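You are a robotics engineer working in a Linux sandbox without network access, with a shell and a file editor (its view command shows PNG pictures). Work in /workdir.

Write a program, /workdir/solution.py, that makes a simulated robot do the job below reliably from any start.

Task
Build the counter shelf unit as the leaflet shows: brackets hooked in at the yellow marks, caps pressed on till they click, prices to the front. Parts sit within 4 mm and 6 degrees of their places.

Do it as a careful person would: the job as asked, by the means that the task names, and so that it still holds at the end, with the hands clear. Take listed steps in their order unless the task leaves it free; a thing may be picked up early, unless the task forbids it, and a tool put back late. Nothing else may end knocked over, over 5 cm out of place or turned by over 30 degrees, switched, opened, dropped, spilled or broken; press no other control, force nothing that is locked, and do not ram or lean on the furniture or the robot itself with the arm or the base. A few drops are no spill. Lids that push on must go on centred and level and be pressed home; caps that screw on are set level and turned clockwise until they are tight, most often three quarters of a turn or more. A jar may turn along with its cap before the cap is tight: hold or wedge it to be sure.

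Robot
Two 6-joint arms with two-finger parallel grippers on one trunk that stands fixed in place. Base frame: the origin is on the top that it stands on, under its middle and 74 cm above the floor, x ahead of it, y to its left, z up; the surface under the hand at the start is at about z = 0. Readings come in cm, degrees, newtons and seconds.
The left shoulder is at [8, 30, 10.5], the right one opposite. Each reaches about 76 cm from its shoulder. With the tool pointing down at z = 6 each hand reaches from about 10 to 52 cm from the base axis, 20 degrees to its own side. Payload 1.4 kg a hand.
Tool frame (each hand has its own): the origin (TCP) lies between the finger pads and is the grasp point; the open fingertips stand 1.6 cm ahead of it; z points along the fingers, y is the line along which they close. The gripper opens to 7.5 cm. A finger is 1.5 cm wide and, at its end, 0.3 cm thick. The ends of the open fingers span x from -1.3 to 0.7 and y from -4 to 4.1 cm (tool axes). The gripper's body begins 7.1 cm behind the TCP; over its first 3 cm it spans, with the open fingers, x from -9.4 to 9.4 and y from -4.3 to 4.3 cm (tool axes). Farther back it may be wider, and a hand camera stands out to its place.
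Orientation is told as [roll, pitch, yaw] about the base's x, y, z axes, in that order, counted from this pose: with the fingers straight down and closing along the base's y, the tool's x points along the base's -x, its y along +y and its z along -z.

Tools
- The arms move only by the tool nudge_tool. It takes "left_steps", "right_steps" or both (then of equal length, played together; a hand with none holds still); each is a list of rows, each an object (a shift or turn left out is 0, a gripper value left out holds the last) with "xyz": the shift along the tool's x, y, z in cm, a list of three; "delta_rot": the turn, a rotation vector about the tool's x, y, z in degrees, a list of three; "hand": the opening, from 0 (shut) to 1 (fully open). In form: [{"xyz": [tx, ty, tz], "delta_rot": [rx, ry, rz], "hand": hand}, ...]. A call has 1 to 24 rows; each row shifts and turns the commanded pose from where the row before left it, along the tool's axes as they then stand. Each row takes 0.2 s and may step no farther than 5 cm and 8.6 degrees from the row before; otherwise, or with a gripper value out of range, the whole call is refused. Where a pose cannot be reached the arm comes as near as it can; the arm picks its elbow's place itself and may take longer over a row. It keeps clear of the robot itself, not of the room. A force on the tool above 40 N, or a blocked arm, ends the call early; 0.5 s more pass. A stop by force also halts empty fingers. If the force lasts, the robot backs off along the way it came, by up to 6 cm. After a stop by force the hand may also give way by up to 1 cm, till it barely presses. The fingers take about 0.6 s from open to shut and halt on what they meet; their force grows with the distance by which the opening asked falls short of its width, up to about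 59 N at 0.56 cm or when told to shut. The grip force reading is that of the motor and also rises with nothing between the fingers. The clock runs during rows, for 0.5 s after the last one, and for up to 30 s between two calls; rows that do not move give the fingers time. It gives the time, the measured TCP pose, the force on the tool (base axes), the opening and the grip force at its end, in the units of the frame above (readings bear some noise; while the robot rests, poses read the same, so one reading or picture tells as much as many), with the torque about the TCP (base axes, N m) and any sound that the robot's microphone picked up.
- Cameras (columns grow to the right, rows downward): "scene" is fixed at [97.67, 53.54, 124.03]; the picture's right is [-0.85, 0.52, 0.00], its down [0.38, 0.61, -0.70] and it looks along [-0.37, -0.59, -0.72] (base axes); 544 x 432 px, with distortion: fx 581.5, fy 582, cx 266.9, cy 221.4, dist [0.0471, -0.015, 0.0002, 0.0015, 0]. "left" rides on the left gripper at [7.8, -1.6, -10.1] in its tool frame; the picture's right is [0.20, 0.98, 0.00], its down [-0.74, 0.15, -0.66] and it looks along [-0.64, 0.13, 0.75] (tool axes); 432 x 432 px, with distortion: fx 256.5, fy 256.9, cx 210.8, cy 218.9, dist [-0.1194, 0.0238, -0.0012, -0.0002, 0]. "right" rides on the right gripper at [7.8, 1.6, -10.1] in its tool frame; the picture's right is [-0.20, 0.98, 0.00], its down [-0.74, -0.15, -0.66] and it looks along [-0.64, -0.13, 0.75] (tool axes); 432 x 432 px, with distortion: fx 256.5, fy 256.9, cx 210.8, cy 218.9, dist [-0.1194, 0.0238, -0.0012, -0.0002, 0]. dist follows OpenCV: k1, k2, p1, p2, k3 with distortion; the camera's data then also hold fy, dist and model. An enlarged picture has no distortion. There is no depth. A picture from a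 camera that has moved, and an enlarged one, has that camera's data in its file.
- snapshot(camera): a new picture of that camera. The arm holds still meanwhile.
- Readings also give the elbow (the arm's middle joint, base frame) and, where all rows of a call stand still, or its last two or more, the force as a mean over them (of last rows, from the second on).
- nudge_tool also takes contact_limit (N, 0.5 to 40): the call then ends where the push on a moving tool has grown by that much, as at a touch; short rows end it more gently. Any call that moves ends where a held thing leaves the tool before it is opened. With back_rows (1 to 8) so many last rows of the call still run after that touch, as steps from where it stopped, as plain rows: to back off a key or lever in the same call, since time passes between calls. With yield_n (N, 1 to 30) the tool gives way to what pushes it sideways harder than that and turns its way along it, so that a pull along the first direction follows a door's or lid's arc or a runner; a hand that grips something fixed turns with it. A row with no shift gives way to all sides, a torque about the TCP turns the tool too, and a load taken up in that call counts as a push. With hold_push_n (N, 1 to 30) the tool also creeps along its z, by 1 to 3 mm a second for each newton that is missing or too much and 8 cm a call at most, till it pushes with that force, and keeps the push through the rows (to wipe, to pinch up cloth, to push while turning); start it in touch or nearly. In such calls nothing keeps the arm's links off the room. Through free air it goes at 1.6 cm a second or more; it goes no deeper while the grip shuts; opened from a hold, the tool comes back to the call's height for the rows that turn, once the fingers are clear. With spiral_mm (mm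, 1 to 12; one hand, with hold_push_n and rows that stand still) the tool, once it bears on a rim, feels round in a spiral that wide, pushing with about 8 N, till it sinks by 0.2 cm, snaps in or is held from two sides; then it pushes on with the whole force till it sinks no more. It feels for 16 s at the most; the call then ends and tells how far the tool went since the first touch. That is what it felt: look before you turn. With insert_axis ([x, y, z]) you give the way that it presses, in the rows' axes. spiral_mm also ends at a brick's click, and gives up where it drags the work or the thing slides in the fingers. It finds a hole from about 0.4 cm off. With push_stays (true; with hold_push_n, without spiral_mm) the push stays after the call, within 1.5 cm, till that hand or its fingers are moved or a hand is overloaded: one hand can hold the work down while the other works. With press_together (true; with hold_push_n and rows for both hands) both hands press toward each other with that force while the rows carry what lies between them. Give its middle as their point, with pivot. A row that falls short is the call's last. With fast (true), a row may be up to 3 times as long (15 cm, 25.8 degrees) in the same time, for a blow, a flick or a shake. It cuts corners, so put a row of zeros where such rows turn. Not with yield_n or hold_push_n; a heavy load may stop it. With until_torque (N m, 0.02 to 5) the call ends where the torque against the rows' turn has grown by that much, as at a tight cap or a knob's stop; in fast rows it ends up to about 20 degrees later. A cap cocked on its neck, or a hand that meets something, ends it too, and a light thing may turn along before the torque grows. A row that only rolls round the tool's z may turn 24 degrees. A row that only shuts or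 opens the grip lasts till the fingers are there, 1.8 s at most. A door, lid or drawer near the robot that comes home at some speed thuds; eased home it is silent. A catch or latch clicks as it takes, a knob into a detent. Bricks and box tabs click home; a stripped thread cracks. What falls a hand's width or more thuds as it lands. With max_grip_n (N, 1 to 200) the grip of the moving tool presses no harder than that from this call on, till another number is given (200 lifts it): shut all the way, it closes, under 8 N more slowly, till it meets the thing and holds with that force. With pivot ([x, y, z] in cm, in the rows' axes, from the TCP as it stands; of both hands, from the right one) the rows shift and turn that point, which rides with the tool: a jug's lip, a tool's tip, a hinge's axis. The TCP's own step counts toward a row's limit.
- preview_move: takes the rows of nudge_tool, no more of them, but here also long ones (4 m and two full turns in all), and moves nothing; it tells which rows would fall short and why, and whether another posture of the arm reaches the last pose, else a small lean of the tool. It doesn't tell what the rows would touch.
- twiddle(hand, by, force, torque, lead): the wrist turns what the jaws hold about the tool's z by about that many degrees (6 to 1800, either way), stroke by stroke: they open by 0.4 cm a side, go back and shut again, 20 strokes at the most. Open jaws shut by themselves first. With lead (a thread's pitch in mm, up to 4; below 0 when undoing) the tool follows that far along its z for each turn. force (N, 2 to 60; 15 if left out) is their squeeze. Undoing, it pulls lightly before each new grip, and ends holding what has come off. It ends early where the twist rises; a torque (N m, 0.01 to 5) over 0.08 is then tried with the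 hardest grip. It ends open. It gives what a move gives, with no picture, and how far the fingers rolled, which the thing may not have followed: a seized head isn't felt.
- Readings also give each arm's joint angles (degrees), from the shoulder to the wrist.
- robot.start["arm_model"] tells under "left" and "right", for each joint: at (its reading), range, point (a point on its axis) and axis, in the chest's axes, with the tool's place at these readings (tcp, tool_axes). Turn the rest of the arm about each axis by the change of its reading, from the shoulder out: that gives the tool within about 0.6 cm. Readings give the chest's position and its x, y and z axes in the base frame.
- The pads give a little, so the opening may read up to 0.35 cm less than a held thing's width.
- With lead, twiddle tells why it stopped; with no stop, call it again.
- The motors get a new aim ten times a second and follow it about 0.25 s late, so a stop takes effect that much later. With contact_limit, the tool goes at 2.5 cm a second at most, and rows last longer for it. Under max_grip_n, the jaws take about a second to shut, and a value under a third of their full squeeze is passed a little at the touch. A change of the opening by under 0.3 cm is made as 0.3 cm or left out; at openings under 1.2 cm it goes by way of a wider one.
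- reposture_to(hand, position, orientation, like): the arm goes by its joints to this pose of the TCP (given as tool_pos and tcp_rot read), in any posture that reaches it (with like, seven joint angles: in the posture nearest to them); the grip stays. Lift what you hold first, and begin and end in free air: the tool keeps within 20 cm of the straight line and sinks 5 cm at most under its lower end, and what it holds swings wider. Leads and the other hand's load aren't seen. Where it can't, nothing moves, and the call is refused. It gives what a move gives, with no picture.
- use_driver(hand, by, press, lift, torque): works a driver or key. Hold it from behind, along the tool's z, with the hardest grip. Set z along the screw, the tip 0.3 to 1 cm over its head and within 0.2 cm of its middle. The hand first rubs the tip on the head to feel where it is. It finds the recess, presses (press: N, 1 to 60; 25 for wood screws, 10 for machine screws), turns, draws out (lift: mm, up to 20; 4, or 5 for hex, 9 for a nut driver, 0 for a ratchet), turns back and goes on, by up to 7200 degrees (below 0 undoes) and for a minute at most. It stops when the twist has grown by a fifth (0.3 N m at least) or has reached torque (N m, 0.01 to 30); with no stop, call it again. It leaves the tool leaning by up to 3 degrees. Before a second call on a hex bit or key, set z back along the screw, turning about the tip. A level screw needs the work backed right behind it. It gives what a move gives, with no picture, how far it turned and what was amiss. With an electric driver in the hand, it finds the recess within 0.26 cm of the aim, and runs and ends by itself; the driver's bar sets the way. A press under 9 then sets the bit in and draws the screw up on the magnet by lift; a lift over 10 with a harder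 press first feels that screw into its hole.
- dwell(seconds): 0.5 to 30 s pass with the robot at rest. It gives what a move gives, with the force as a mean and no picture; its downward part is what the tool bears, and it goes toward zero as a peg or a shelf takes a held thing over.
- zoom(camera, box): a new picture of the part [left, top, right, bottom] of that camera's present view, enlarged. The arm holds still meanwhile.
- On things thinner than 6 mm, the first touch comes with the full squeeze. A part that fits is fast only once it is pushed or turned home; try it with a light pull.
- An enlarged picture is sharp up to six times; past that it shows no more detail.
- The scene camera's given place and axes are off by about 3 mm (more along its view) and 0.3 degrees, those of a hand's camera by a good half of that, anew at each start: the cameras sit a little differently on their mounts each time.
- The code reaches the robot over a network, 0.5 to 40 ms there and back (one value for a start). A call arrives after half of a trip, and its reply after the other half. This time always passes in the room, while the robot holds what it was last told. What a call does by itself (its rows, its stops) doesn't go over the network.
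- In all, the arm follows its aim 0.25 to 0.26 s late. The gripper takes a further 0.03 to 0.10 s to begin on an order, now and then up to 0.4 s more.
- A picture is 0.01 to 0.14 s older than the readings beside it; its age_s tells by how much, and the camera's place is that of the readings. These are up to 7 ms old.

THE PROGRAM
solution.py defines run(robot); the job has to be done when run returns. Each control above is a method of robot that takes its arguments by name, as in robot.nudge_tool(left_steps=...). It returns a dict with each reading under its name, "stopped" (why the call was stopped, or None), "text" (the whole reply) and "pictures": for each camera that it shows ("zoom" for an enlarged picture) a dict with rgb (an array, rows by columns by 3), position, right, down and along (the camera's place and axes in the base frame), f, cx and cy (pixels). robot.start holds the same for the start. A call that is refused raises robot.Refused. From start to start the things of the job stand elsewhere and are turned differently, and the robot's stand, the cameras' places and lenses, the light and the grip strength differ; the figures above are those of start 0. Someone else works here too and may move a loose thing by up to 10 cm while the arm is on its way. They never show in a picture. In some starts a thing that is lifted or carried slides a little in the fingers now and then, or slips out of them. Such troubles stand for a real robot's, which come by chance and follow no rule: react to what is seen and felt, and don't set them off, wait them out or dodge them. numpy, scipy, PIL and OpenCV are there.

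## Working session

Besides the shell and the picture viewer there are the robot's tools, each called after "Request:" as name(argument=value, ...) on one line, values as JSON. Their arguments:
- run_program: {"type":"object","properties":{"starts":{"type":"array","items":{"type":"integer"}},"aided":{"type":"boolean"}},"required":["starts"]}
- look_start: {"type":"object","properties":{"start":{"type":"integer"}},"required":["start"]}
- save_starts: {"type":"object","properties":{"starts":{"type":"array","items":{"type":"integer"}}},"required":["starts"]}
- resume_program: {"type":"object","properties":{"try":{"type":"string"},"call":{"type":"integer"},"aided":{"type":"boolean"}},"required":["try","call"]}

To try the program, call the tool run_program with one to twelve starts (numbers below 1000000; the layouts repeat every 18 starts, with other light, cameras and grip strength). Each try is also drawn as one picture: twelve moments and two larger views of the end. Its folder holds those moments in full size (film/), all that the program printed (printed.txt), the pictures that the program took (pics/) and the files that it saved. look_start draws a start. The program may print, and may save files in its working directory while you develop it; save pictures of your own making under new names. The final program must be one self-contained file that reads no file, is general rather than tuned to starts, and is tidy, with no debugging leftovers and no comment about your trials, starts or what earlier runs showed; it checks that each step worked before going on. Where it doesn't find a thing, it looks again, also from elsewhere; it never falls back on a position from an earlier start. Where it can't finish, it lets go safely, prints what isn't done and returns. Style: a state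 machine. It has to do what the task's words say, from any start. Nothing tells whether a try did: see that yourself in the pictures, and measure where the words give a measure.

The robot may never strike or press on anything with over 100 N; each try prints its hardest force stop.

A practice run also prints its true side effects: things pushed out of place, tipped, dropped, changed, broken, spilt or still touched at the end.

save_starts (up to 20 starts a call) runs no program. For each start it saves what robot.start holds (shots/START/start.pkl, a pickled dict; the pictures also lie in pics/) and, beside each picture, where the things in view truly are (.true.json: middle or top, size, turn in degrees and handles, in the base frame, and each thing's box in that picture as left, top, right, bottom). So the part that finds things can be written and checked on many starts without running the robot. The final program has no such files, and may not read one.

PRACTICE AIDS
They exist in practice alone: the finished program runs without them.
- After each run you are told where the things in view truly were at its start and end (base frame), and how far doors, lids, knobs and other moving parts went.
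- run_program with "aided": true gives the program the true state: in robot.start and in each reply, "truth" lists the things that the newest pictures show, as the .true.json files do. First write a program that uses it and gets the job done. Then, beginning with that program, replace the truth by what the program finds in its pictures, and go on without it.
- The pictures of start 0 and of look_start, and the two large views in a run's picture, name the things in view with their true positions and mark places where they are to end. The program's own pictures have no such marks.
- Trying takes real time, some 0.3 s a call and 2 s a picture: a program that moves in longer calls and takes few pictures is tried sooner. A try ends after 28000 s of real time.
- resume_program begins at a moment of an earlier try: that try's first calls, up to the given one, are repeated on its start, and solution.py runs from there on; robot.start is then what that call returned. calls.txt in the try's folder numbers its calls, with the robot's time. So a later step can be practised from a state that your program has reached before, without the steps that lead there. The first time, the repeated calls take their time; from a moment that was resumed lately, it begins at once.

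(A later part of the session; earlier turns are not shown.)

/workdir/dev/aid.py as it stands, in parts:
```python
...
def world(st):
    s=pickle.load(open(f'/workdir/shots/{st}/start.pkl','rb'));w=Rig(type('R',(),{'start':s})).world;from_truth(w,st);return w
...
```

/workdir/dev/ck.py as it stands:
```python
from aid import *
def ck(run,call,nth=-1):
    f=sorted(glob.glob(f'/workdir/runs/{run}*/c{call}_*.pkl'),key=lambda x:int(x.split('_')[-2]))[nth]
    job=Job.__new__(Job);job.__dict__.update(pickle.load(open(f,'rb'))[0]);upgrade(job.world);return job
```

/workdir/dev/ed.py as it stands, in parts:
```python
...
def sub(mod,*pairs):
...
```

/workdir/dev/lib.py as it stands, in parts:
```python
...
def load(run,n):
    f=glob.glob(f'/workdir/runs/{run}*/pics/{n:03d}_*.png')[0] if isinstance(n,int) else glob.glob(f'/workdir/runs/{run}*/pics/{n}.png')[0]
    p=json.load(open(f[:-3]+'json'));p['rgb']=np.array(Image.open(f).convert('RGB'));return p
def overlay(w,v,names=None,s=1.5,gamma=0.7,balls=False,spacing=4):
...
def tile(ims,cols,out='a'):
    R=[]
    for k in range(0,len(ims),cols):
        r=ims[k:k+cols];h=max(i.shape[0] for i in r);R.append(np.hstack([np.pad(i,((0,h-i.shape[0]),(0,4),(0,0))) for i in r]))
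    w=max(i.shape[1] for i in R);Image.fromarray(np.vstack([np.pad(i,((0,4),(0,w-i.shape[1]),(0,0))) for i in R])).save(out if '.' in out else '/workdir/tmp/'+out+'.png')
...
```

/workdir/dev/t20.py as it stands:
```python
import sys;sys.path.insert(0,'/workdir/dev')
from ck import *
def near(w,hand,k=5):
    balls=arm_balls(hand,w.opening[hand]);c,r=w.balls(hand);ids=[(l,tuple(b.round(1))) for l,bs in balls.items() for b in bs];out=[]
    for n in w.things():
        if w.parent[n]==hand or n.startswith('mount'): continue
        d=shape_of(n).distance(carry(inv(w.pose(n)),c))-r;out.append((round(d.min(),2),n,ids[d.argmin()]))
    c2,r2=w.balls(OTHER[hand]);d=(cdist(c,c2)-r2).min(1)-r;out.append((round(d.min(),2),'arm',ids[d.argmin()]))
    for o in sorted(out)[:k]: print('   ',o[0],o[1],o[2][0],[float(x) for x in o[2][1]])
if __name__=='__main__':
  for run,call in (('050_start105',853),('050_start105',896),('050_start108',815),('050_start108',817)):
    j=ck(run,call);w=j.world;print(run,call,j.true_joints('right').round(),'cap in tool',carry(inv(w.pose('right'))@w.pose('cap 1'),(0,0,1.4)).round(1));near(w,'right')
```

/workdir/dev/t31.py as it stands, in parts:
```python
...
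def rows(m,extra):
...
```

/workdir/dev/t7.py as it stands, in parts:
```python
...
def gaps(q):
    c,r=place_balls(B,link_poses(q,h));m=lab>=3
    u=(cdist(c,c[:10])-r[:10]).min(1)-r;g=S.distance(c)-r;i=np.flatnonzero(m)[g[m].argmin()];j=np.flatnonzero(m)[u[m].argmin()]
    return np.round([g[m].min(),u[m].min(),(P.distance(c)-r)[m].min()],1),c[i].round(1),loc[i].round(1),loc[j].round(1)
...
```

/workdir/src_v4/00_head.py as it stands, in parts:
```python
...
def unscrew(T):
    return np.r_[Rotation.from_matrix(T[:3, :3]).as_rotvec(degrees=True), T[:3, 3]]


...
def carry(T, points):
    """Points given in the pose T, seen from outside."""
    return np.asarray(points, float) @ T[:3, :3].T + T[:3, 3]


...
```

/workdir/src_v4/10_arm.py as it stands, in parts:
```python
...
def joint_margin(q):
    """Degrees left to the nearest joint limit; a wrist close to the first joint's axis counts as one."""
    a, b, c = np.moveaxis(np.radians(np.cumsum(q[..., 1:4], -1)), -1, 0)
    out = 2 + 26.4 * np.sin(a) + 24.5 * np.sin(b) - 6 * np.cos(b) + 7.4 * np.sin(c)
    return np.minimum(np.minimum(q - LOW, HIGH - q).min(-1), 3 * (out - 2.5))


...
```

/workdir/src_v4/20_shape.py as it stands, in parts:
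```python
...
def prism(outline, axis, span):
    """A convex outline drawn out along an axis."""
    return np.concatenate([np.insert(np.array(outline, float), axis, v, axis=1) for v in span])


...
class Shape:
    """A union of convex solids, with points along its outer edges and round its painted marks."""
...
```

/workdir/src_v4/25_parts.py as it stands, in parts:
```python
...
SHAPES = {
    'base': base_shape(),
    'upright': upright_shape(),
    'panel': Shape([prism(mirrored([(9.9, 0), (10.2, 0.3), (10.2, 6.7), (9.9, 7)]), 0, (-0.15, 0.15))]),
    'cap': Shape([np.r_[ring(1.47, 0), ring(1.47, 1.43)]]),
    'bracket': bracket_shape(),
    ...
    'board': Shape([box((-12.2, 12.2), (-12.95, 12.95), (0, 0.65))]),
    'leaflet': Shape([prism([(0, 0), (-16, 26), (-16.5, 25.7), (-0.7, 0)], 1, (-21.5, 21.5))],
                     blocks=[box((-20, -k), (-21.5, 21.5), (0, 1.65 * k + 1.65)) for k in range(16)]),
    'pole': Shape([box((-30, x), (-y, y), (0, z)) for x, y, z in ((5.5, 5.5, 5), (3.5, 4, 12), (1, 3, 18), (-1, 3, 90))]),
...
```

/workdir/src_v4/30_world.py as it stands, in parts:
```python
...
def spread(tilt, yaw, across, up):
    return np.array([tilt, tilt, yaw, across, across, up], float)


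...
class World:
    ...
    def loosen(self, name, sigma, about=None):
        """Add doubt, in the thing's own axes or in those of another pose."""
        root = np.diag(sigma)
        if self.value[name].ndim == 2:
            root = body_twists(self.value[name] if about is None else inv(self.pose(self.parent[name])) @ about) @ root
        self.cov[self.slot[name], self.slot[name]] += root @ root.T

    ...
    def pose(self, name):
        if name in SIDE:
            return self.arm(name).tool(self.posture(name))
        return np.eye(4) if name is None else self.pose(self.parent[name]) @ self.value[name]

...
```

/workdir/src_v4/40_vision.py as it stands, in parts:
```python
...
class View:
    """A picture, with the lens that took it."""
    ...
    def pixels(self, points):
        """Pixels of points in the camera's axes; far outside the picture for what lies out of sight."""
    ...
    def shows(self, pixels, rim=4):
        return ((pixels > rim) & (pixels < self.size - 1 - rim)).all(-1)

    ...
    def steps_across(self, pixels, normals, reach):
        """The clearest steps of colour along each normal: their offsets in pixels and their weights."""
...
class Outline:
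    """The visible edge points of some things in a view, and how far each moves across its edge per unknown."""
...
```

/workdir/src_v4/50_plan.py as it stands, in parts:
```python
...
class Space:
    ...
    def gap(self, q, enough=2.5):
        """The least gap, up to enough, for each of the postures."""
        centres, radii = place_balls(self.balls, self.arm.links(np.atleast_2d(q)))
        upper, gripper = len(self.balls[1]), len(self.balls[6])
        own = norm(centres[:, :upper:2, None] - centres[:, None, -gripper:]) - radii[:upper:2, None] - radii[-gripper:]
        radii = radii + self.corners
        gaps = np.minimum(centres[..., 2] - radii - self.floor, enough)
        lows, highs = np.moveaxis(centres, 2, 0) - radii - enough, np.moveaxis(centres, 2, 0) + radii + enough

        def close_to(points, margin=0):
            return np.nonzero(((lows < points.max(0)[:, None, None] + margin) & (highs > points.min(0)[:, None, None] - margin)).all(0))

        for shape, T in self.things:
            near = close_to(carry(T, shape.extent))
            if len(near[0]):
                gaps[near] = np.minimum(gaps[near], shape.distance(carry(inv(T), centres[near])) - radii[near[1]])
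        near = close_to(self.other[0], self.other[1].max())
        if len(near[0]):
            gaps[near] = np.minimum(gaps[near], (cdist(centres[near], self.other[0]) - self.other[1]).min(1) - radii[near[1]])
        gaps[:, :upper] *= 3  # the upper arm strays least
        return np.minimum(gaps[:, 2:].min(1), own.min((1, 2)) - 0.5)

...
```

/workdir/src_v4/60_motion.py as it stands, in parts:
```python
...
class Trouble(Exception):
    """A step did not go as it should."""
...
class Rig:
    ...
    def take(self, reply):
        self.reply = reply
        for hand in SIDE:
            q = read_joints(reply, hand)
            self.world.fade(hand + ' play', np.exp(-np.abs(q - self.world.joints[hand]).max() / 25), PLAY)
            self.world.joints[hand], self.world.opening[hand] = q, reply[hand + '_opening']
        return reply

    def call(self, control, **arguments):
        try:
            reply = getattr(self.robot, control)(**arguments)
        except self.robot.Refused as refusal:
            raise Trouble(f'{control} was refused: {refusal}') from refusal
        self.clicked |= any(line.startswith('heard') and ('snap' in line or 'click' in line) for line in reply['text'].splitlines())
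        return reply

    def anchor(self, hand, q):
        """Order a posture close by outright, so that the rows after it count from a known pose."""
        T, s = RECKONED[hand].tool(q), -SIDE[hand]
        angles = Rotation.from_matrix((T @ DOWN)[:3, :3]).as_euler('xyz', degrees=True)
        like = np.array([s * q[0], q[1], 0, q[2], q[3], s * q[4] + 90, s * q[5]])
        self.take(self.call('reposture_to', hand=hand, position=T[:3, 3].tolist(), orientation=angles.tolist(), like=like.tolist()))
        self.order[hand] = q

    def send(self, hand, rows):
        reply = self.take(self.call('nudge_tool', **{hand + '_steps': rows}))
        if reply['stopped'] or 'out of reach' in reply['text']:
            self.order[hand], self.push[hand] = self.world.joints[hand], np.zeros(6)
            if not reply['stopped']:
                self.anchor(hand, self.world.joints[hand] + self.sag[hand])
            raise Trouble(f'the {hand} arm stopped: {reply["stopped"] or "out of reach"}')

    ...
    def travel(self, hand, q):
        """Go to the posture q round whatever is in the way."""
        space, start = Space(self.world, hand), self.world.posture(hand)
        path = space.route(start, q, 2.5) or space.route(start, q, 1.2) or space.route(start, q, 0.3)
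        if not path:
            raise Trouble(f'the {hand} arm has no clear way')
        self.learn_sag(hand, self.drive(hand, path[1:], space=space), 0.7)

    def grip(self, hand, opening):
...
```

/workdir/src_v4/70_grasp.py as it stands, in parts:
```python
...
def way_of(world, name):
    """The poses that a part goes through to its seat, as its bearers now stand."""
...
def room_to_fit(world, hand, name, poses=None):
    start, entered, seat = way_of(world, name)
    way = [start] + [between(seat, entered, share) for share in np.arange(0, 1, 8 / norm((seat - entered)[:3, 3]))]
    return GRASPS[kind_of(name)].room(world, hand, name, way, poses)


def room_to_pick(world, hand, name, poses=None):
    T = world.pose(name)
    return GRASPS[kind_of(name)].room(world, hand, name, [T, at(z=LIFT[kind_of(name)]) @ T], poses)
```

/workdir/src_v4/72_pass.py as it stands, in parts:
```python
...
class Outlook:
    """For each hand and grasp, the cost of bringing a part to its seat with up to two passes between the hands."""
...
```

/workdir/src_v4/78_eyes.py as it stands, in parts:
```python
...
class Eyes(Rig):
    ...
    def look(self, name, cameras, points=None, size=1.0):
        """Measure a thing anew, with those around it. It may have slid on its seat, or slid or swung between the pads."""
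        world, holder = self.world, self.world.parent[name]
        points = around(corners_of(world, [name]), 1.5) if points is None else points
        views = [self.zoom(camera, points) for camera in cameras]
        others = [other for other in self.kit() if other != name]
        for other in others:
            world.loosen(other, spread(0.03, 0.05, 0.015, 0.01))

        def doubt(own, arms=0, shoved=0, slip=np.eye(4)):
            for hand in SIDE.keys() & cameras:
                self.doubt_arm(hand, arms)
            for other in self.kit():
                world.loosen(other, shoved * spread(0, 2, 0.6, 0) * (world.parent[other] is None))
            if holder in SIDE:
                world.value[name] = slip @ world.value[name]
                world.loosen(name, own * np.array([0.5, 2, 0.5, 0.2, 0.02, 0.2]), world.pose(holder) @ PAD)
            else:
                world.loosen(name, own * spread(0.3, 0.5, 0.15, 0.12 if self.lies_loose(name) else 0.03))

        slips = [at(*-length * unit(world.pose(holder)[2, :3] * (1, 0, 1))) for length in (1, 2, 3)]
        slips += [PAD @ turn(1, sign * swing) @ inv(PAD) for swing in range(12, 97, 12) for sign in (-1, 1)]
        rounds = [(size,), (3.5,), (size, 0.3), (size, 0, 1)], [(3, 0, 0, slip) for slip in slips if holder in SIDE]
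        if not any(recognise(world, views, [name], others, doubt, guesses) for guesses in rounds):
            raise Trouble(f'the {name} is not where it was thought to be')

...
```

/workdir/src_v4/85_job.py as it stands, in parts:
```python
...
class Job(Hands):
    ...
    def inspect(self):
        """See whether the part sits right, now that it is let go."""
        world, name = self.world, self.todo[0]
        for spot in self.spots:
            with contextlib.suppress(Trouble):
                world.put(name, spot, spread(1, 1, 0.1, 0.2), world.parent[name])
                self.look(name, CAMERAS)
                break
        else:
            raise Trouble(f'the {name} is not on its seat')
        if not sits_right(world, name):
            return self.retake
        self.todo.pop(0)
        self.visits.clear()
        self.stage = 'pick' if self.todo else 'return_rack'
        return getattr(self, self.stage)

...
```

```bash
cd /workdir; cat dev/ed.py; cat > /tmp/e.py <<'E'
import sys;sys.path.insert(0,'/workdir/dev')
from ed import *
sub('60',"""            if not reply['stopped']:
                self.anchor(hand, self.world.joints[hand] + self.sag[hand])
""","""            self.anchor(hand, self.world.joints[hand] + self.sag[hand])
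""",
"""        self.take(self.call('reposture_to', hand=hand, position=T[:3, 3].tolist(), orientation=angles.tolist(), like=like.tolist()))
        self.order[hand] = q
""","""        with contextlib.suppress(Trouble):
            self.take(self.call('reposture_to', hand=hand, position=T[:3, 3].tolist(), orientation=angles.tolist(), like=like.tolist()))
            self.order[hand] = q
""",
"""            raise Trouble(f'the {hand} arm has no clear way')
""","""            raise Trouble(f'the {hand} arm has no clear way')
        self.anchor(hand, self.order[hand])
""")
sub('10',"""    return np.minimum(np.minimum(q - LOW, HIGH - q).min(-1), 3 * (out - 2.5))
""","""    return np.minimum.reduce([np.minimum(q - LOW, HIGH - q).min(-1), 3 * (out - 2.5), (q[..., 2] - LOW[2]) / 3])
""","a wrist close to the first joint's axis counts as one.","a wrist close to the first joint's axis or a straight elbow leaves fewer.")
sub('78',"""            world.loosen(other, spread(0.03, 0.05, 0.015, 0.01))
""","""            world.loosen(other, spread(0, 0.05, 0.015, 0) * (world.parent[other] is None))
""")
E
python /tmp/e.py; cat > dev/t38.py <<'E'
from t20 import *
j=ck('056_start117',1094);w=j.world
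print(xyy(w.pose('leaflet')),w.value['right zeros'].round(1),unscrew(inv(RECKONED['right'].foot)@w.value['right foot']).round(1))
n='shelf 2'
G=GRASPS['shelf'];r=room_to_pick(w,'right',n)[0];print(n,xyy(w.pose(n)),w.pose(n)[2,3],np.sort(r)[-5:].round(2))
for k in np.argsort(r)[-3:]: print('  ',G.rows[k],why(w,'right',w.pose(n)@G.poses[k],1.5,[n]))
for h in SIDE:
    r=room_to_fit(w,h,n)[0];print(h,np.sort(r)[-3:])
    for T in way_of(w,n): print(xyy(T),T[2,3],why(w,h,T@G.poses[r.argmax()],1.5,[n]))
print(Outlook(w,n,50).costs['right'].min())
for b in (3,4): print(unscrew(w.value['bracket %d'%b]),w.parent['bracket %d'%b])
E
python dev/t38.py; cat src/40_vision.py src/45_search.py
```

```text
import glob
def sub(mod,*pairs):
    f=glob.glob(f'/workdir/src/{mod}*')[0] if mod[0].isdigit() else '/workdir/'+mod
    s=open(f).read()
    for a,b in zip(pairs[::2],pairs[1::2]):
        if isinstance(a,tuple):
            i=s.index(a[0]);j=s.index(a[1],i+1) if a[1] else len(s);s=s[:i]+b+s[j:]
        else:
            assert s.count(a)==1,(s.count(a),a);s=s.replace(a,b)
    open(f,'w').write(s)
(20.1 -57.2 1.3) [ 0.4 -0.4  0.2 -1.5  1.3  2.7] [ 0.1 -0.7 -0.  -0.2 -0.1  0. ]
shelf 2 (36.4 -56.8 90.7) 1.4886150863092873 [-0.61 -0.47 -0.41 -0.18 -0.02]
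   [  4.98   2.     1.4    0.   270.   -15.  ] (array([-31.,  44.,  70.,  81.,   6., -33.]), 7, [(-0.66, 'leaflet', (1, (0.0, 0.0, 7.7))), (-0.53, 'mount right', (1, (0.0, 0.0, 0.0)))])
   [  4.98   6.     1.4    0.    90.   -30.  ] (array([-62.,   1., 138.,  28., -27., 118.]), 0, [(-0.65, 'leaflet', (6, (-8.6, 0.0, -9.6))), (-0.54, 'mount right', (1, (0.0, 0.0, 0.0)))])
   [  4.98   6.     1.4    0.   270.   -20.  ] (array([-32.,  40.,  79.,  80.,  10., -34.]), 8, [(-0.86, 'leaflet', (1, (0.0, 0.0, 7.7))), (-0.53, 'mount right', (1, (0.0, 0.0, 0.0)))])
right [2.5 2.5 2.5]
(18.9 -0.8 -1.4) 24.67470265366862 (array([ 43.,  -6.,  82.,  75., -29., -40.]), 13, [(-0.53, 'mount right', (1, (0.0, 0.0, 0.0))), (2.68, 'leaflet', (1, (0.0, 0.0, 0.0)))])
(18.6 -0.8 -1.4) 22.8823265520657 (array([ 44.,  -8.,  88.,  71., -28., -39.]), 17, [(-0.53, 'mount right', (1, (0.0, 0.0, 0.0))), (2.55, 'leaflet', (1, (0.0, 0.0, 15.7)))])
(18.6 -0.8 -1.4) 22.782919273225836 (array([ 44.,  -8.,  89.,  71., -28., -39.]), 17, [(-0.53, 'mount right', (1, (0.0, 0.0, 0.0))), (2.53, 'leaflet', (1, (0.0, 0.0, 15.7)))])
left [2.5 2.5 2.5]
(18.9 -0.8 -1.4) 24.67470265366862 (array([-62.,  23.,  45.,  78.,  18.,  25.]), 8, [(-0.88, 'mount left', (1, (0.0, 0.0, 0.0))), (4.09, 'bracket 3', (6, (-0.2, 0.9, 1.3)))])
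(18.6 -0.8 -1.4) 22.8823265520657 (array([-62.,  19.,  56.,  71.,  17.,  24.]), 11, [(-0.88, 'mount left', (1, (0.0, 0.0, 0.0))), (3.01, 'bracket 3', (6, (-0.2, 0.9, 1.3)))])
(18.6 -0.8 -1.4) 22.782919273225836 (array([-62.,  19.,  57.,  71.,  17.,  24.]), 12, [(-0.88, 'mount left', (1, (0.0, 0.0, 0.0))), (2.97, 'bracket 3', (6, (-0.2, 0.9, 1.3)))])
0.02423794699908547
[-0.35  1.09  0.03  1.4   0.02 22.27] upright 1
[-0.11  1.06  0.23  1.37  0.04 22.3 ] upright 2


# ---------------------------------------------------------------- fitting shapes to pictures

class View:
    """A picture, with the lens that took it."""

    def __init__(self, camera, picture):
        self.camera, self.rgb = camera, picture['rgb']
        self.image = cv2.GaussianBlur(self.rgb.astype(np.float32), (0, 0), 0.7)
        self.size = np.array(self.rgb.shape[1::-1])
        self.focal = np.array([picture['f'], picture.get('fy', picture['f'])])
        self.centre = np.array([picture['cx'], picture['cy']])
        self.dist = np.zeros(5) if picture.get('dist') is None else np.array(picture['dist'])
        smooth = cv2.blur(self.image, (1, 7))
        self.grain = max(np.median(norm(smooth[:, 2:] - smooth[:, :-2])) / 2, 0.15)

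    def pixels(self, points):
        """Pixels of points in the camera's axes; far outside the picture for what lies out of sight."""
        flat = points[..., :2] / np.maximum(points[..., 2:], 1e-3)
        x, y = np.moveaxis(flat.clip(-3, 3), -1, 0)
        k1, k2, p1, p2, k3 = self.dist
        r = x * x + y * y
        scale = np.where(r < 1.6 * norm(self.size / 2 / self.focal) ** 2, 1 + r * (k1 + r * (k2 + r * k3)), 1)
        return np.stack([x * scale + 2 * p1 * x * y + p2 * (r + 2 * x * x),
                         y * scale + 2 * p2 * x * y + p1 * (r + 2 * y * y)], -1) * self.focal + self.centre

    def shows(self, pixels, rim=4):
        return ((pixels > rim) & (pixels < self.size - 1 - rim)).all(-1)

    def colours(self, pixels):
        pixels = pixels.astype(np.float32)
        return cv2.remap(self.image, pixels[..., 0], pixels[..., 1], cv2.INTER_LINEAR, borderMode=cv2.BORDER_REPLICATE)

    def steps_across(self, pixels, normals, reach):
        """The clearest steps of colour along each normal: their offsets in pixels and their weights."""
        offsets = np.arange(-reach - 2, reach + 3)
        line = pixels[:, None] + offsets[:, None] * normals[:, None]
        along = (normals[:, ::-1] * (1, -1))[:, None]
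        profile = np.mean([self.colours(line + t * along) for t in (-3, -1.5, 0, 1.5, 3)], axis=0)
        slope = norm(profile[:, 2:] - profile[:, :-2]) / 2
        before, here, after = slope[:, :-2], slope[:, 1:-1], slope[:, 2:]
        strength = np.maximum(here - 2.5 * self.grain, 0) * ((here > before) & (here >= after))
        weights = strength / (strength + 2 * self.grain + 0.01 * profile[:, 2:-2].mean(2))
        places = offsets[2:-2] + (0.5 * (after - before) / np.maximum(2 * here - before - after, 1e-6)).clip(-1, 1)
        best = np.argsort(-weights, axis=1)[:, :min(2 + reach // 5, 8)]
        return np.take_along_axis(places, best, 1), np.take_along_axis(weights, best, 1)


class Outline:
    """The visible edge points of some things in a view, and how far each moves across its edge per unknown."""

    def __init__(self, world, view, names, spacing=6):
        camera, camera_twists = world.frame(view.camera)
        eye, back, rows, self.twists = camera[:3, 3], inv(camera), [], []
        for number, name in enumerate(names):
            shape, (T, twists) = shape_of(name), world.frame(name)
            k = np.flatnonzero(shape.facing(carry(inv(T), eye)))
            pixels = view.pixels(carry(back @ T, shape.points[k]))
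            run = view.pixels(carry(back @ T, shape.points[k] + Shape.STEP * shape.tangents[k])) - pixels
            stride = 2 ** np.round(np.log2(spacing / (norm(run) + 1e-3))).clip(0, 8)
            long_enough = (shape.inset[k] * norm(run) / Shape.STEP > 2) | name.startswith('cap')
            keep = view.shows(pixels) & (shape.rank[k] % stride == 0) & long_enough
            k = k[keep]
            rows.append(np.c_[carry(T, shape.points[k]), carry(T, shape.points[k] + 0.02 * shape.outward[k]), pixels[keep],
                              unit(run[keep])[:, ::-1] * (1, -1), np.full(len(k), number), shape.edge[k]])
            self.twists.append(twists - camera_twists)
        rows = np.concatenate(rows)
        rows = rows[~world.hidden(eye, rows[:, 3:6])]
        self.points, self.pixels, self.normals = rows[:, :3], rows[:, 6:8], rows[:, 8:10]
        self.owner, self.edge = rows[:, 10].astype(int), rows[:, 11].astype(int)
        self.pull = np.stack([((view.pixels(carry(back, self.points + 0.01 * e)) - self.pixels) * self.normals).sum(1) / 0.01
                              for e in np.eye(3)], 1)
        moments = np.c_[np.cross(self.points, self.pull), self.pull]
        self.slopes = np.concatenate([moments[self.owner == n] @ twists for n, twists in enumerate(self.twists)])
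        _, which, counts = np.unique(self.owner * 10000 + self.edge, return_inverse=True, return_counts=True)
        self.blur = np.hypot(1.0, 0.025 * norm(self.pull))
        self.variance = 0.3 ** 2 + (0.2 ** 2 + (0.015 * norm(self.pull)) ** 2) * np.maximum(counts[which] / 2, 1)
        self.say = np.zeros(len(rows))  # the few points on a long thing's ends count nearly as much as those on its sides
        for number in set(self.owner):
            normals = self.normals[self.owner == number]
            self.say[self.owner == number] = (normals @ inv(normals.T @ normals + (12 + 0.05 * len(normals)) * np.eye(2)) * normals).sum(1)


def fit(world, views, names, others=()):
    """Fit the edges of some things, and of others round them, to the views. Give both groups' shares of edges met."""
    before = dict(world.value)
    values, vectors = np.linalg.eigh(world.cov)
    root = vectors * np.sqrt(values.clip(0))
    state = np.zeros(len(root))
    for stage in range(3):
        outlines = [(view, Outline(world, view, [*names, *others], 6 if stage else 10)) for view in views]
        outlines = [(view, o) for view, o in outlines if len(o.points)]
        if sum(len(o.points) for _, o in outlines) < 8:
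            return np.zeros(2)
        slopes, blur, variance, say, owner = (np.concatenate([getattr(o, key) for _, o in outlines])
                                              for key in ('slopes', 'blur', 'variance', 'say', 'owner'))
        say = say[:, None] * np.c_[owner < len(names), owner >= len(names)]
        say /= say.sum(0) + 0.02
        slopes = slopes @ root
        values, basis = np.linalg.eigh(slopes.T @ (slopes / variance[:, None]))
        basis = basis[:, values >= min(0.01, values.max())]
        slopes = slopes @ basis
        doubt = np.percentile(norm(slopes), 80)
        reach = int(np.clip(3 * doubt + 3, 5, (90, 10, 5)[stage]))
        places, weights = map(np.concatenate, zip(*[view.steps_across(o.pixels, o.normals, reach) for view, o in outlines]))
        origin = basis.T @ state
        count = (32, 4, 1)[stage]
        steps = RNG.normal(size=(count, len(origin))) * (np.arange(count) > 3)[:, None]
        widths = reach / 3 * 0.5 ** (np.arange(count) % 4)
        for shrink in (1, 1, 0.7, 0.5, 0.35, 0.25, 0.15, 0.1, 0, 0, 0):
            width = np.maximum(widths[:, None] * shrink, blur)
            misses = places - (steps @ slopes.T)[..., None]
            nearness = weights * np.exp(-0.5 * (misses / width[..., None]) ** 2)
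            match = nearness.max(2)
            aims = places[np.arange(len(places)), nearness.argmax(2)]
            trust = match / (match + 0.25) / (variance * width / blur)
            info = (slopes.T * trust[:, None]) @ slopes + np.eye(len(origin))
            steps = np.linalg.solve(info, ((trust * aims) @ slopes - origin)[..., None])[..., 0]
        best = np.argmax(match @ say.sum(1) * min(len(places), 200) - 0.5 * ((steps + origin) ** 2).sum(1))
        state = state + basis @ steps[best]
        world.value = dict(before)
        world.shift(root @ state)
    gain = root @ basis
    world.cov = world.cov - gain @ (np.eye(len(origin)) - np.linalg.inv(info[best])) @ gain.T
    return (match[best] > 0.15) @ say


def recognise(world, views, names, others=(), doubt=lambda: None, guesses=((),), need=0.7):
    """Fit under one guess after the other, till the edges are met. A later guess must do clearly better to be taken."""
    before, best, record = (world.value, world.cov), None, 0.0
    for guess in guesses:
        world.value, world.cov = dict(before[0]), before[1].copy()
        doubt(*guess)
        own, rest = fit(world, views, names, others)
        if own >= need and own + rest > record + 0.05:
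            best, record = (world.value, world.cov), own + rest
            if own > 0.88 and not 0 < rest < 0.8:
                break
    world.value, world.cov = best or before
    return best is not None


# ---------------------------------------------------------------- searching a picture for a thing

def unexplained(world, view, width):
    """A mask of the view, without the arms and without the edges of known things."""
    mask = np.ones(view.rgb.shape[:2], np.float32)
    spots = [(pixel, width) for pixel in Outline(world, view, world.things(), 3).pixels]
    for hand in SIDE:
        centres, radii = world.balls(hand)
        centres = carry(inv(world.pose(view.camera)), centres)
        spots += [(view.pixels(c), view.focal[0] * r / c[2]) for c, r in zip(centres, radii) if c[2] > r + 4]
    for pixel, radius in spots:
        cv2.circle(mask, tuple(pixel.round().astype(int).tolist()), int(radius + 0.5), 0, -1)
    return mask


def edge_field(view, mask, pixels):
    """For a grid on a level plane, the edge through each cell: a complex number with twice the angle of its normal."""
    image = view.colours(pixels)
    slope = cv2.Sobel(image, cv2.CV_32F, 0, 1, scale=1 / 8) + 1j * cv2.Sobel(image, cv2.CV_32F, 1, 0, scale=1 / 8)
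    square = (slope ** 2).sum(2)
    a, b, power = (cv2.GaussianBlur(v, (0, 0), 1.0) for v in (square.real, square.imag, (np.abs(slope) ** 2).sum(2)))
    free = cv2.remap(mask, *np.moveaxis(pixels.astype(np.float32), 2, 0), cv2.INTER_LINEAR)
    return (free * (a + 1j * b) / (cv2.dilate(power, None) + (3 * view.grain + 0.03 * image.mean(2)) ** 2)).astype(np.complex64)


def level_edges(shapes, eye, spacing):
    """Points along the level edges that the eye sees of some shapes, and the edges' directions as complex numbers."""
    rows = []
    for shape, T in shapes:
        tangents = shape.tangents @ T[:3, :3].T
        keep = shape.facing(carry(inv(T), eye)) & (np.abs(tangents[:, 2]) < 0.9) & (shape.rank % int(spacing / Shape.STEP) == 0)
        rows.append(np.c_[carry(T, shape.points[keep]), carry(T, (shape.points + 0.02 * shape.outward)[keep]), tangents[keep]])
    rows = np.concatenate(rows)
    for shape, T in shapes:
        rows = rows[~shape.hides(carry(inv(T), eye), carry(inv(T), rows[:, 3:6]))]
    points, tangents = rows[:, :3], rows[:, 6:]
    run = unit(tangents - (points - eye) * tangents[:, 2:] / (points - eye)[:, 2:])
    return points, run[:, 0] + 1j * run[:, 1]


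def likely_poses(world, view, members, rests, middle, span, count=5):
    """Scores and poses for a thing, with the members that ride on it, in one of its resting poses within the span of a point."""
    name, camera = next(iter(members)), world.pose(view.camera)
    size = norm(shape_of(name).high - shape_of(name).low)
    cell = np.clip(size / 100, 0.12, 0.4)
    rim, cells = int((size + 8) / cell), int(span / cell)
    line = cell * np.arange(-cells - rim, cells + rim + 1)
    grid = box(middle[0] + line, middle[1] + line, (0,)).reshape(len(line), len(line), 3)
    mask = unexplained(world, view, 0.3 * view.focal[0] / norm(camera[:3, 3] - middle) + 1)
    places = grid[rim:rim + 2 * cells + 1:2, rim:rim + 2 * cells + 1:2]
    in_reach = (np.min([norm(places - arm.foot[:3, 3]) for arm in RECKONED.values()], 0) < 78) & (places[..., 0] > -5)
    fields, found = {}, []
    widest = 30 if name == 'leaflet' else 180  # the leaflet faces away from the wall
    for rest, yaw in itertools.product(rests, np.arange(-widest, widest, np.clip(90 / size, 2, 30))):
        T = turn(2, yaw) @ rest
        shapes = [(shape_of(part), T @ home) for part, home in members.items()]
        points, runs = level_edges(shapes, camera[:3, 3] - (*middle[:2], 0), 4 * cell)
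        ways = (np.real((runs * np.exp(-1j * np.radians(yaw))) ** 2) > -0.9).astype(int)
        scores, counts = np.zeros((2, cells + 1, cells + 1), np.complex64), np.bincount(ways, minlength=2) + 2
        for (i, j, k), run, way in zip(np.round(points / cell).astype(int) + (rim, rim, 0), runs, ways):
            if k not in fields:
                fields[k] = edge_field(view, mask, view.pixels(carry(inv(camera), grid + k * cell * UP)))
            scores[way] -= fields[k][i:i + 2 * cells + 1:2, j:j + 2 * cells + 1:2] * np.complex64(run ** -2)
        score = np.float32(scores.real.sum(0) / counts.sum() + (scores.real / counts[:, None, None]).min(0)) * in_reach
        peaks = np.argwhere((score == cv2.dilate(score, np.ones((9, 9)))) & (score > 0.7 * score.max()))
        found += [(score[tuple(peak)], at(*places[tuple(peak)]) @ T) for peak in peaks]
    poses, marks = [], shape_of(name).middle if name.startswith('cap') else shape_of(name).bounds
    for score, T in sorted(found, key=lambda item: -item[0]):
        if len(poses) < count and all(np.max(norm(carry(T, marks) - carry(other, marks))) > 2.5 for _, other in poses):
            poses.append((score, T))
    return poses


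def standing_out(world, view, name):
    """How cleanly a thing's silhouette parts its own colour from that of the ground, up to 1."""
    camera = inv(world.pose(name)) @ world.pose(view.camera)
    colours = view.image[::3, ::3]
    pixels = 3 * box(*map(range, colours.shape[:2]), (0,))[:, 1::-1]
    far = carry(camera, 500 * np.c_[(pixels - view.centre) / view.focal, np.ones(len(pixels))])
    mask = shape_of(name).hides(camera[:3, 3], far).reshape(colours.shape[:2]).astype(np.uint8)
    brush = np.ones([int(0.4 * view.focal[0] / norm(camera[:3, 3])) * 2 + 3] * 2, np.uint8)
    inner, outer = colours[mask > cv2.erode(mask, brush)], colours[mask < cv2.dilate(mask, brush)]
    if not len(inner) or not len(outer):
        return 0.0
    own, ground = np.median(colours[mask > 0], 0), np.median(outer, 0)
    return np.mean(norm(inner - own) < norm(inner - ground)) - np.mean(norm(outer - own) < norm(outer - ground))
```

```bash
cd /workdir; grep -h "search.*leaflet" runs/056_*/log.txt; ls runs/056_start117/pics | head -70 | grep png | tr '\n' ' '; cat > dev/t38.py <<'E'
from t20 import *
j=ck('056_start117',glob.glob('runs/056_start117/c*_2_*')[0].split('/c')[1].split('_')[0]);w=j.world
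print(xyy(w.pose('leaflet')))
n=int([l for l in open('runs/056_start117/log.txt') if 'leaflet' in l][0].split()[1])
ims=[]
for k in (n,):
    v=View('scene camera',load('056_start117',k));ims.append(overlay(w,v,['leaflet'],2,balls=True))
tile(ims,2)
E
python dev/t38.py
```

```text
  search 32 scene leaflet 99 76 (20.2 -68.0 0.0)
  search 24 scene leaflet 98 75 (15.5 -78.7 0.4)
  search 31 scene leaflet 93 68 (12.9 -73.7 -3.0)
  search 23 scene leaflet 97 81 (16.5 -65.8 1.6)
  search 24 scene leaflet 97 75 (14.1 -74.8 0.2)
  search 26 scene leaflet 98 88 89 (20.4 -57.6 1.3)
  search 23 scene leaflet 96 79 (16.7 -65.5 -1.8)
  search 24 scene leaflet 97 81 (17.4 -61.5 0.9)
  search 21 scene leaflet 95 83 (10.5 -68.5 5.3)
  search 23 scene leaflet 96 83 (15.9 -69.3 -6.0)
  search 28 scene leaflet 96 72 (16.5 -59.9 -1.6)
  search 21 scene leaflet 97 84 (24.5 -70.5 -0.3)
000_left.png 000_right.png 000_scene.png 006_zoom.png 007_zoom.png 009_zoom.png 010_zoom.png 011_zoom.png 012_zoom.png 013_zoom.png 014_zoom.png 016_zoom.png 017_zoom.png 018_zoom.png 019_zoom.png 020_zoom.png 021_zoom.png 022_zoom.png 023_zoom.png 024_zoom.png 025_zoom.png 027_zoom.png 028_zoom.png 029_zoom.png 030_zoom.png 031_zoom.png 032_zoom.png 033_zoom.png 034_zoom.png 036_zoom.png 041_right.png 045_right.png 048_right.png 050_right.png 053_right.png (20.4 -57.7 1.3)Traceback (most recent call last):
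  File "/workdir/dev/t38.py", line 7, in <module>
    v=View('scene camera',load('056_start117',k));ims.append(overlay(w,v,['leaflet'],2,balls=True))
                          ~~~~^^^^^^^^^^^^^^^^^^
  File "/workdir/dev/lib.py", line 11, in load
    f=glob.glob(f'/workdir/runs/{run}*/pics/{n:03d}_*.png')[0] if isinstance(n,int) else glob.glob(f'/workdir/runs/{run}*/pics/{n}.png')[0]
      ~~~~~~~~~~~~~~~~~~~~~~~~~~~~~~~~~~~~~~~~~~~~~~~~~~~~~^^^
IndexError: list index out of range
```

View /workdir/tmp/a.png

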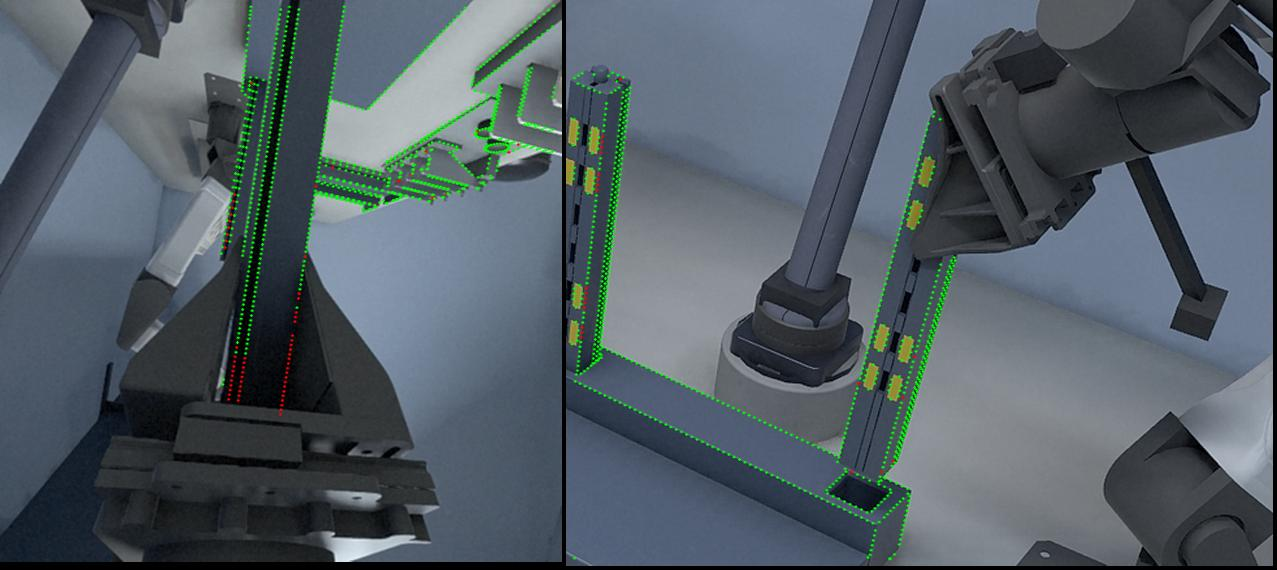

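```bash
cd /workdir; sed -i 's/for k in (n,):/for k in (28,29):/' dev/t38.py; sed -i "s/\['leaflet'\],2,/['leaflet'],1.4,/" dev/t38.py; python dev/t38.py
```

```text
(20.4 -57.7 1.3)
```

View /workdir/tmp/a.png

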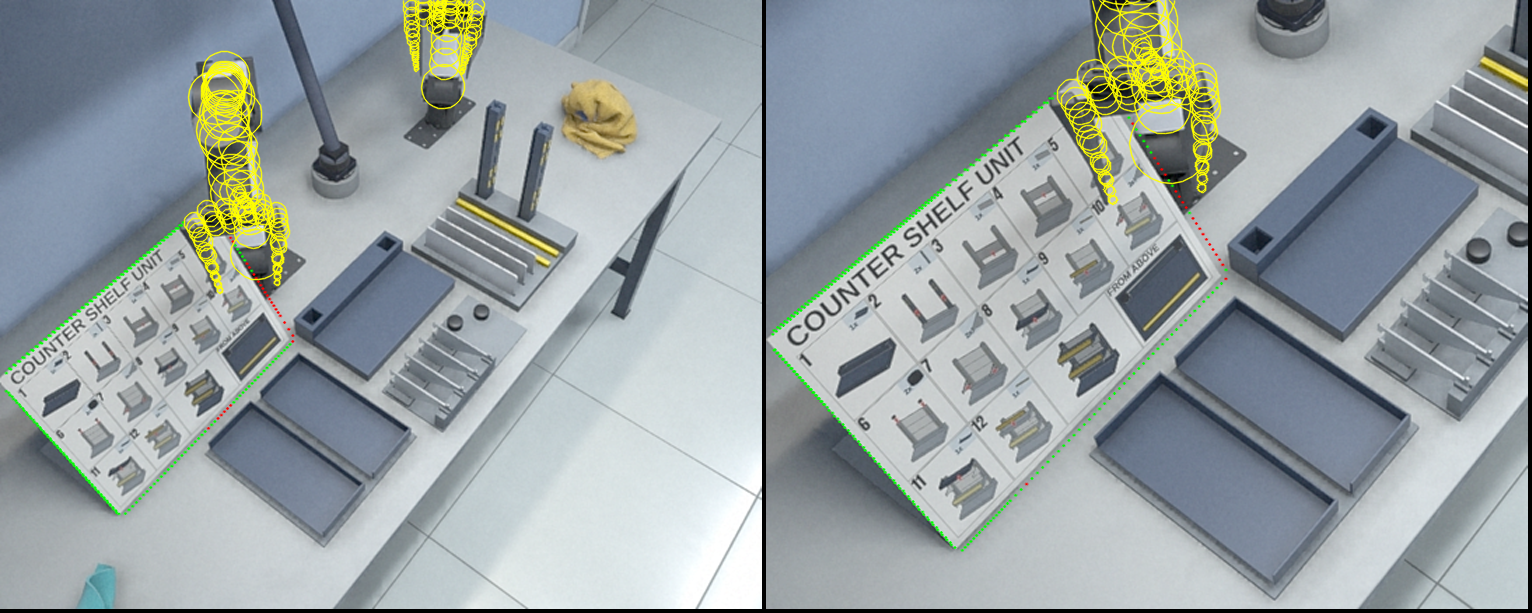

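```bash
cd /workdir; cat > dev/t38.py <<'E'
from t20 import *
import lib
D=[]
for d in sorted(glob.glob('runs/056_*')):
    run=d[5:];c=glob.glob(d+'/c*_2_*')[0].split('/c')[1].split('_')[0];w=ck(run,c).world
    c3=glob.glob(d+'/c*_3_*')[0].split('/c')[1].split('_')[0];w3=ck(run,c3).world;w3.joints=w.joints
    n=int([l for l in open(d+'/log.txt') if 'leaflet' in l][0].split()[1])
    best=None
    for k in range(n-3,n+4):
        try: v=View('scene camera',load(run,k))
        except Exception: continue
        m=len(Outline(w3,v,['leaflet']).points)*np.mean(v.shows(v.pixels(carry(inv(w3.pose('scene camera'))@w3.pose('leaflet'),SHAPES['leaflet'].corners))))
        if best is None or m>best[0]: best=m,v
    D.append((w3,best[1]))
def score(hw,L,a):
    x,z=-L*np.cos(np.radians(a)),L*np.sin(np.radians(a))
    SHAPES['leaflet']=Shape([prism([(0,0),(x,z),(x-.25,z-.15),(-.3,0)],1,(-hw,hw))]);out=[]
    for w,v in D:
        w=copy.deepcopy(w);w.cov*=0;w.put('leaflet',w.pose('leaflet'),spread(0,1,1,0));fit(w,[v],['leaflet'])
        o=Outline(w,v,['leaflet'],4);pl,we=v.steps_across(o.pixels,o.normals,4);out.append(((we*np.exp(-.5*(pl/.7)**2)).max(1)).mean())
    return np.mean(out)
for hw in (20.8,21,21.2,21.5):
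    print(hw,[(L,a,round(score(hw,L,a),3)) for L in (29.7,30.1,30.5) for a in (55,58,60)])
E
python dev/t38.py | sed 's/np.float64//g'
```

```text
20.8 [(29.7, 55, (0.55)), (29.7, 58, (0.587)), (29.7, 60, (0.638)), (30.1, 55, (0.551)), (30.1, 58, (0.629)), (30.1, 60, (0.702)), (30.5, 55, (0.511)), (30.5, 58, (0.614)), (30.5, 60, (0.627))]
21 [(29.7, 55, (0.553)), (29.7, 58, (0.582)), (29.7, 60, (0.637)), (30.1, 55, (0.551)), (30.1, 58, (0.633)), (30.1, 60, (0.731)), (30.5, 55, (0.52)), (30.5, 58, (0.615)), (30.5, 60, (0.719))]
21.2 [(29.7, 55, (0.551)), (29.7, 58, (0.596)), (29.7, 60, (0.709)), (30.1, 55, (0.551)), (30.1, 58, (0.652)), (30.1, 60, (0.784)), (30.5, 55, (0.513)), (30.5, 58, (0.624)), (30.5, 60, (0.693))]
21.5 [(29.7, 55, (0.557)), (29.7, 58, (0.578)), (29.7, 60, (0.636)), (30.1, 55, (0.547)), (30.1, 58, (0.627)), (30.1, 60, (0.654)), (30.5, 55, (0.496)), (30.5, 58, (0.584)), (30.5, 60, (0.607))]
```

```bash
cd /workdir; sed -i 's/for hw in (20.8,21,21.2,21.5)/for hw in (21.2,)/; s/for L in (29.7,30.1,30.5) for a in (55,58,60)/for L in (29.9,30.1,30.3) for a in (59.5,60,61,62)/' dev/t38.py; python dev/t38.py | sed 's/np.float64//g'
```

```text
21.2 [(29.9, 59.5, (0.674)), (29.9, 60, (0.669)), (29.9, 61, (0.647)), (29.9, 62, (0.617)), (30.1, 59.5, (0.814)), (30.1, 60, (0.784)), (30.1, 61, (0.672)), (30.1, 62, (0.591)), (30.3, 59.5, (0.764)), (30.3, 60, (0.818)), (30.3, 61, (0.761)), (30.3, 62, (0.646))]
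```

```bash
cd /workdir; cat > /tmp/e.py <<'E'
import sys;sys.path.insert(0,'/workdir/dev')
from ed import *
sub('25',"""(-16, 26), (-16.5, 25.7), (-0.7, 0)], 1, (-21.5, 21.5))]""","""(-15.1, 26.2), (-15.35, 26.05), (-0.3, 0)], 1, (-21.2, 21.2))]""",
"(-21.5, 21.5), (0, 1.65 * k + 1.65)) for k in range(16)","(-21.2, 21.2), (0, 1.75 * k + 1.75)) for k in range(15)")
sub('50',"gaps[:, :upper] *= 3 ","gaps[:, :upper] = 3 * gaps[:, :upper] + 1 ")
E
python /tmp/e.py; ./lr 056_start117 660 795 | awk '!/^ w0/ || NR%3==0' | head -70; ./lr 056_start121 546 606 | head -40
```

```text
== 661 release bracket 2 t982 cpu136
== 663 inspect bracket 2 t986 cpu137
 see 666 bracket 2 98/95 moved -0.00 1.38 0.20 0.24 -0.29 0.19
== 666 retake bracket 2 t986 cpu137
 reach left bracket 2 5.3 0. -2.4 0. 0. -30. -38. 19. 103. 82. 20. -34.
 see 670 bracket 2 94/89 moved -0.02 -0.07 -0.07 0.03 -0.02 0.03
 see 674 bracket 2 95/83 moved 0.00 0.11 0.04 -0.04 -0.03 -0.01
 gl 675 reach l err 0.09 0.03 0.17 | -0.22 -0.10 -0.18 F 1. -0. 0. 
 grip 676 left 0.26 57.1
== 676 seat bracket 2 t1000 cpu138
 adv 677 F0.0 part 0.03 -0.13 0.27 | -0.8 0.1 0.6
 w0.20 678 F0.4 part 0.03 -0.16 0.26 | -0.6 0.1 0.4
 sea 679 F3.0 part 0.00 -0.18 0.21 | -0.5 0.2 0.3
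 sea 680 F6.0 part 0.15 -0.17 0.09 | -0.5 0.0 0.5
 sea 681 F0.0 part 0.03 -0.19 0.24 | -0.5 0.4 0.5
 see 684 bracket 2 98/87 moved 0.01 0.05 -0.29 0.13 -0.03 0.10
== 684 release bracket 2 t1012 cpu139
== 686 inspect bracket 2 t1016 cpu139
 see 689 bracket 2 97/84 moved -0.01 1.24 -0.21 0.32 -0.34 0.28
== 689 retake bracket 2 t1016 cpu139
 reach left bracket 2 5.3 0. -2.4 0. 0. -30. -38. 20. 102. 82. 20. -34.
 see 692 bracket 2 96/87 moved 0.06 0.09 0.00 0.00 -0.02 0.01
 see 697 bracket 2 95/81 moved -0.01 0.11 0.10 -0.13 0.00 -0.01
 gl 698 reach l err 0.03 -0.05 0.13 | -0.12 -0.25 0.09 F 0. -0. -0. 
 grip 699 left 0.26 57.4
== 699 seat bracket 2 t1026 cpu140
 adv 700 F0.0 part -0.09 -0.20 0.32 | -0.6 -0.3 0.7
 sea 702 F3.0 part -0.02 -0.22 0.23 | -0.1 0.2 0.3
 sea 703 F6.0 part 0.03 -0.19 0.17 | -0.1 0.0 0.4
 sea 704 F0.0 part -0.05 -0.20 0.30 | -0.3 0.4 0.3
 see 707 bracket 2 98/88 moved 0.14 0.47 0.16 0.21 -0.07 0.07
seat: the bracket 2 is not home
== 707 recover bracket 2 t1037 cpu141
 gl 708 recover l err 0.24 -0.16 -0.20 | -0.37 -0.10 0.31 F -0. -1. -2. 
 gl 709 recover l err 0.10 -0.06 -0.15 | -0.06 -0.11 -0.24 F -1. 0. -1. 
== 709 bring bracket 2 t1040 cpu141
 see 711 bracket 2 97/92 moved -0.32 -0.47 -0.38 -0.06 0.05 -0.12
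== 711 offer bracket 2 t1040 cpu141
 see 716 bracket 2 98/94 moved -0.34 0.04 -0.31 -0.15 0.05 -0.05
 see 722 bracket 2 97/92 moved 0.28 0.04 0.35 0.09 -0.02 0.03
== 722 enter bracket 2 t1052 cpu143
 adv 723 F0.0 part 1.28 0.03 0.99 | -0.3 0.0 0.1
 adv 724 F0.0 part 1.07 -0.11 0.65 | -0.5 -0.6 0.2
 adv 725 F0.0 part 1.04 -0.17 0.68 | -0.8 -1.2 0.3
 adv 728 F0.0 part 0.17 -0.11 1.01 | -0.6 -0.2 0.5
 adv 729 F0.0 part 0.02 -0.19 0.76 | -0.4 -0.5 0.5
 see 732 bracket 2 99/86 moved 0.05 -0.60 0.25 0.04 -0.06 0.01
== 732 seat bracket 2 t1069 cpu144
 adv 733 F0.0 part 0.16 -0.26 0.31 | -0.3 -0.4 0.5
 adv 734 F0.0 part 0.14 -0.24 0.30 | -0.3 -0.4 0.4
 w0.20 735 F0.4 part 0.14 -0.29 0.27 | -0.5 -0.3 0.5
 sea 736 F3.0 part 0.17 -0.26 0.22 | -0.5 -0.4 0.4
 sea 737 F6.0 part 0.24 -0.24 0.13 | -0.5 -0.2 0.6
 sea 738 F0.0 part 0.19 -0.29 0.25 | -0.6 0.1 0.8
 see 741 bracket 2 97/88 moved 0.11 0.23 -0.23 0.01 0.03 0.01
== 741 release bracket 2 t1082 cpu144
== 743 inspect bracket 2 t1087 cpu145
 see 746 bracket 2 96/90 moved -0.38 1.42 0.29 0.25 -0.23 0.25
== 746 retake bracket 2 t1087 cpu145
 reach left bracket 2 5.3 0. -2.4 0. 0. -30. -39. 20. 102. 82. 20. -33.
 see 750 bracket 2 98/89 moved -0.13 0.09 0.03 0.03 -0.02 0.01
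 see 752 bracket 2 95/85 moved -0.03 0.11 0.12 -0.15 -0.02 -0.01
 gl 753 reach l err -0.05 -0.04 0.14 | -0.09 0.08 0.27 F -2. -0. 0. 
 grip 754 left 0.26 57.1
== 754 seat bracket 2 t1100 cpu146
 adv 755 F0.0 part -0.00 -0.22 0.31 | -0.4 0.4 0.6
 sea 757 F3.0 part -0.02 -0.22 0.23 | -0.1 0.7 0.7
 sea 758 F6.0 part 0.00 -0.18 0.14 | -0.4 0.2 0.8
 sea 759 F0.0 part -0.06 -0.21 0.27 | -0.5 0.5 0.9
 see 762 bracket 2 97/87 moved 0.19 0.21 0.27 0.22 -0.07 0.07
== 546 bring bracket 1 t802 cpu123
 see 548 bracket 1 99/97 moved 0.34 -0.09 0.71 -0.11 -0.11 -0.02
== 548 offer bracket 1 t802 cpu123
 see 554 bracket 1 98/92 moved 0.19 0.01 -0.02 0.21 -0.06 -0.15
 see 560 bracket 1 99/90 moved -0.12 -0.06 -0.07 -0.01 0.01 -0.08
== 560 enter bracket 1 t820 cpu125
 adv 561 F0.0 part 1.12 0.13 1.41 | -0.1 -0.1 -0.2
 adv 562 F0.0 part 0.85 -0.20 1.00 | -0.2 -0.1 0.4
 adv 563 F0.0 part 0.78 -0.22 0.99 | -0.3 -0.3 0.7
 w0.20 564 F0.4 part 0.81 -0.27 1.07 | 0.1 0.2 0.4
 w0.35 565 F0.6 part 0.84 -0.24 1.06 | 0.1 -0.0 0.7
 w0.50 566 F0.7 part 0.80 -0.15 1.16 | 0.0 0.1 0.4
 w0.30 567 F1.5 part 0.73 -0.18 1.05 | -0.4 -0.5 0.5
 w0.30 568 F3.0 part 0.67 -0.16 0.97 | -0.2 -0.4 0.6
 see 571 bracket 1 98/91 moved -0.22 -0.17 0.45 0.23 -0.07 -0.05
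enter: the bracket 1 does not go in
== 571 recover bracket 1 t849 cpu126
 gl 572 relax l err 0.16 0.02 0.11 | -0.16 0.04 0.34 F 1. 1. -0. 
 gl 573 recover l err 0.18 -0.17 -0.01 | -0.01 0.27 0.19 F 0. -0. 1. 
== 573 bring bracket 1 t853 cpu126
 see 575 bracket 1 99/92 moved 0.30 0.33 0.01 -0.14 -0.03 0.06
== 575 offer bracket 1 t853 cpu127
 see 581 bracket 1 93/95 moved -0.58 -0.03 -0.19 -0.08 -0.03 0.04
 see 586 bracket 1 96/97 moved 0.20 -0.05 0.11 0.11 0.04 -0.03
== 586 enter bracket 1 t867 cpu129
 adv 587 F0.0 part 1.26 0.23 0.73 | 0.2 0.1 -0.1
 adv 588 F0.0 part 0.95 0.16 0.96 | -0.3 -0.3 0.3
 adv 589 F0.0 part 0.66 0.07 0.83 | 0.4 0.4 0.3
 adv 590 F0.0 part 0.25 0.09 0.84 | 0.1 -0.0 0.2
 adv 591 F0.0 part -0.05 0.08 0.90 | -0.0 0.1 0.5
 see 594 bracket 1 96/97 moved 0.07 0.03 0.12 0.02 -0.07 0.02
== 594 seat bracket 1 t874 cpu130
 adv 595 F0.0 part 0.00 0.02 0.43 | -0.3 -0.3 0.3
 adv 596 F0.0 part 0.02 0.02 0.06 | -0.1 0.0 0.3
 sea 597 F3.0 part 0.14 -0.05 0.00 | 0.9 1.3 0.4
 sea 598 F6.0 part 0.12 -0.07 -0.06 | 1.2 1.8 0.4
 sea 599 F0.0 part 0.13 -0.02 0.02 | 0.3 0.6 0.3
 see 602 bracket 1 95/96 moved -0.09 0.11 -0.11 -0.02 -0.01 0.04
== 602 release bracket 1 t884 cpu131
== 604 inspect bracket 1 t888 cpu131
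```

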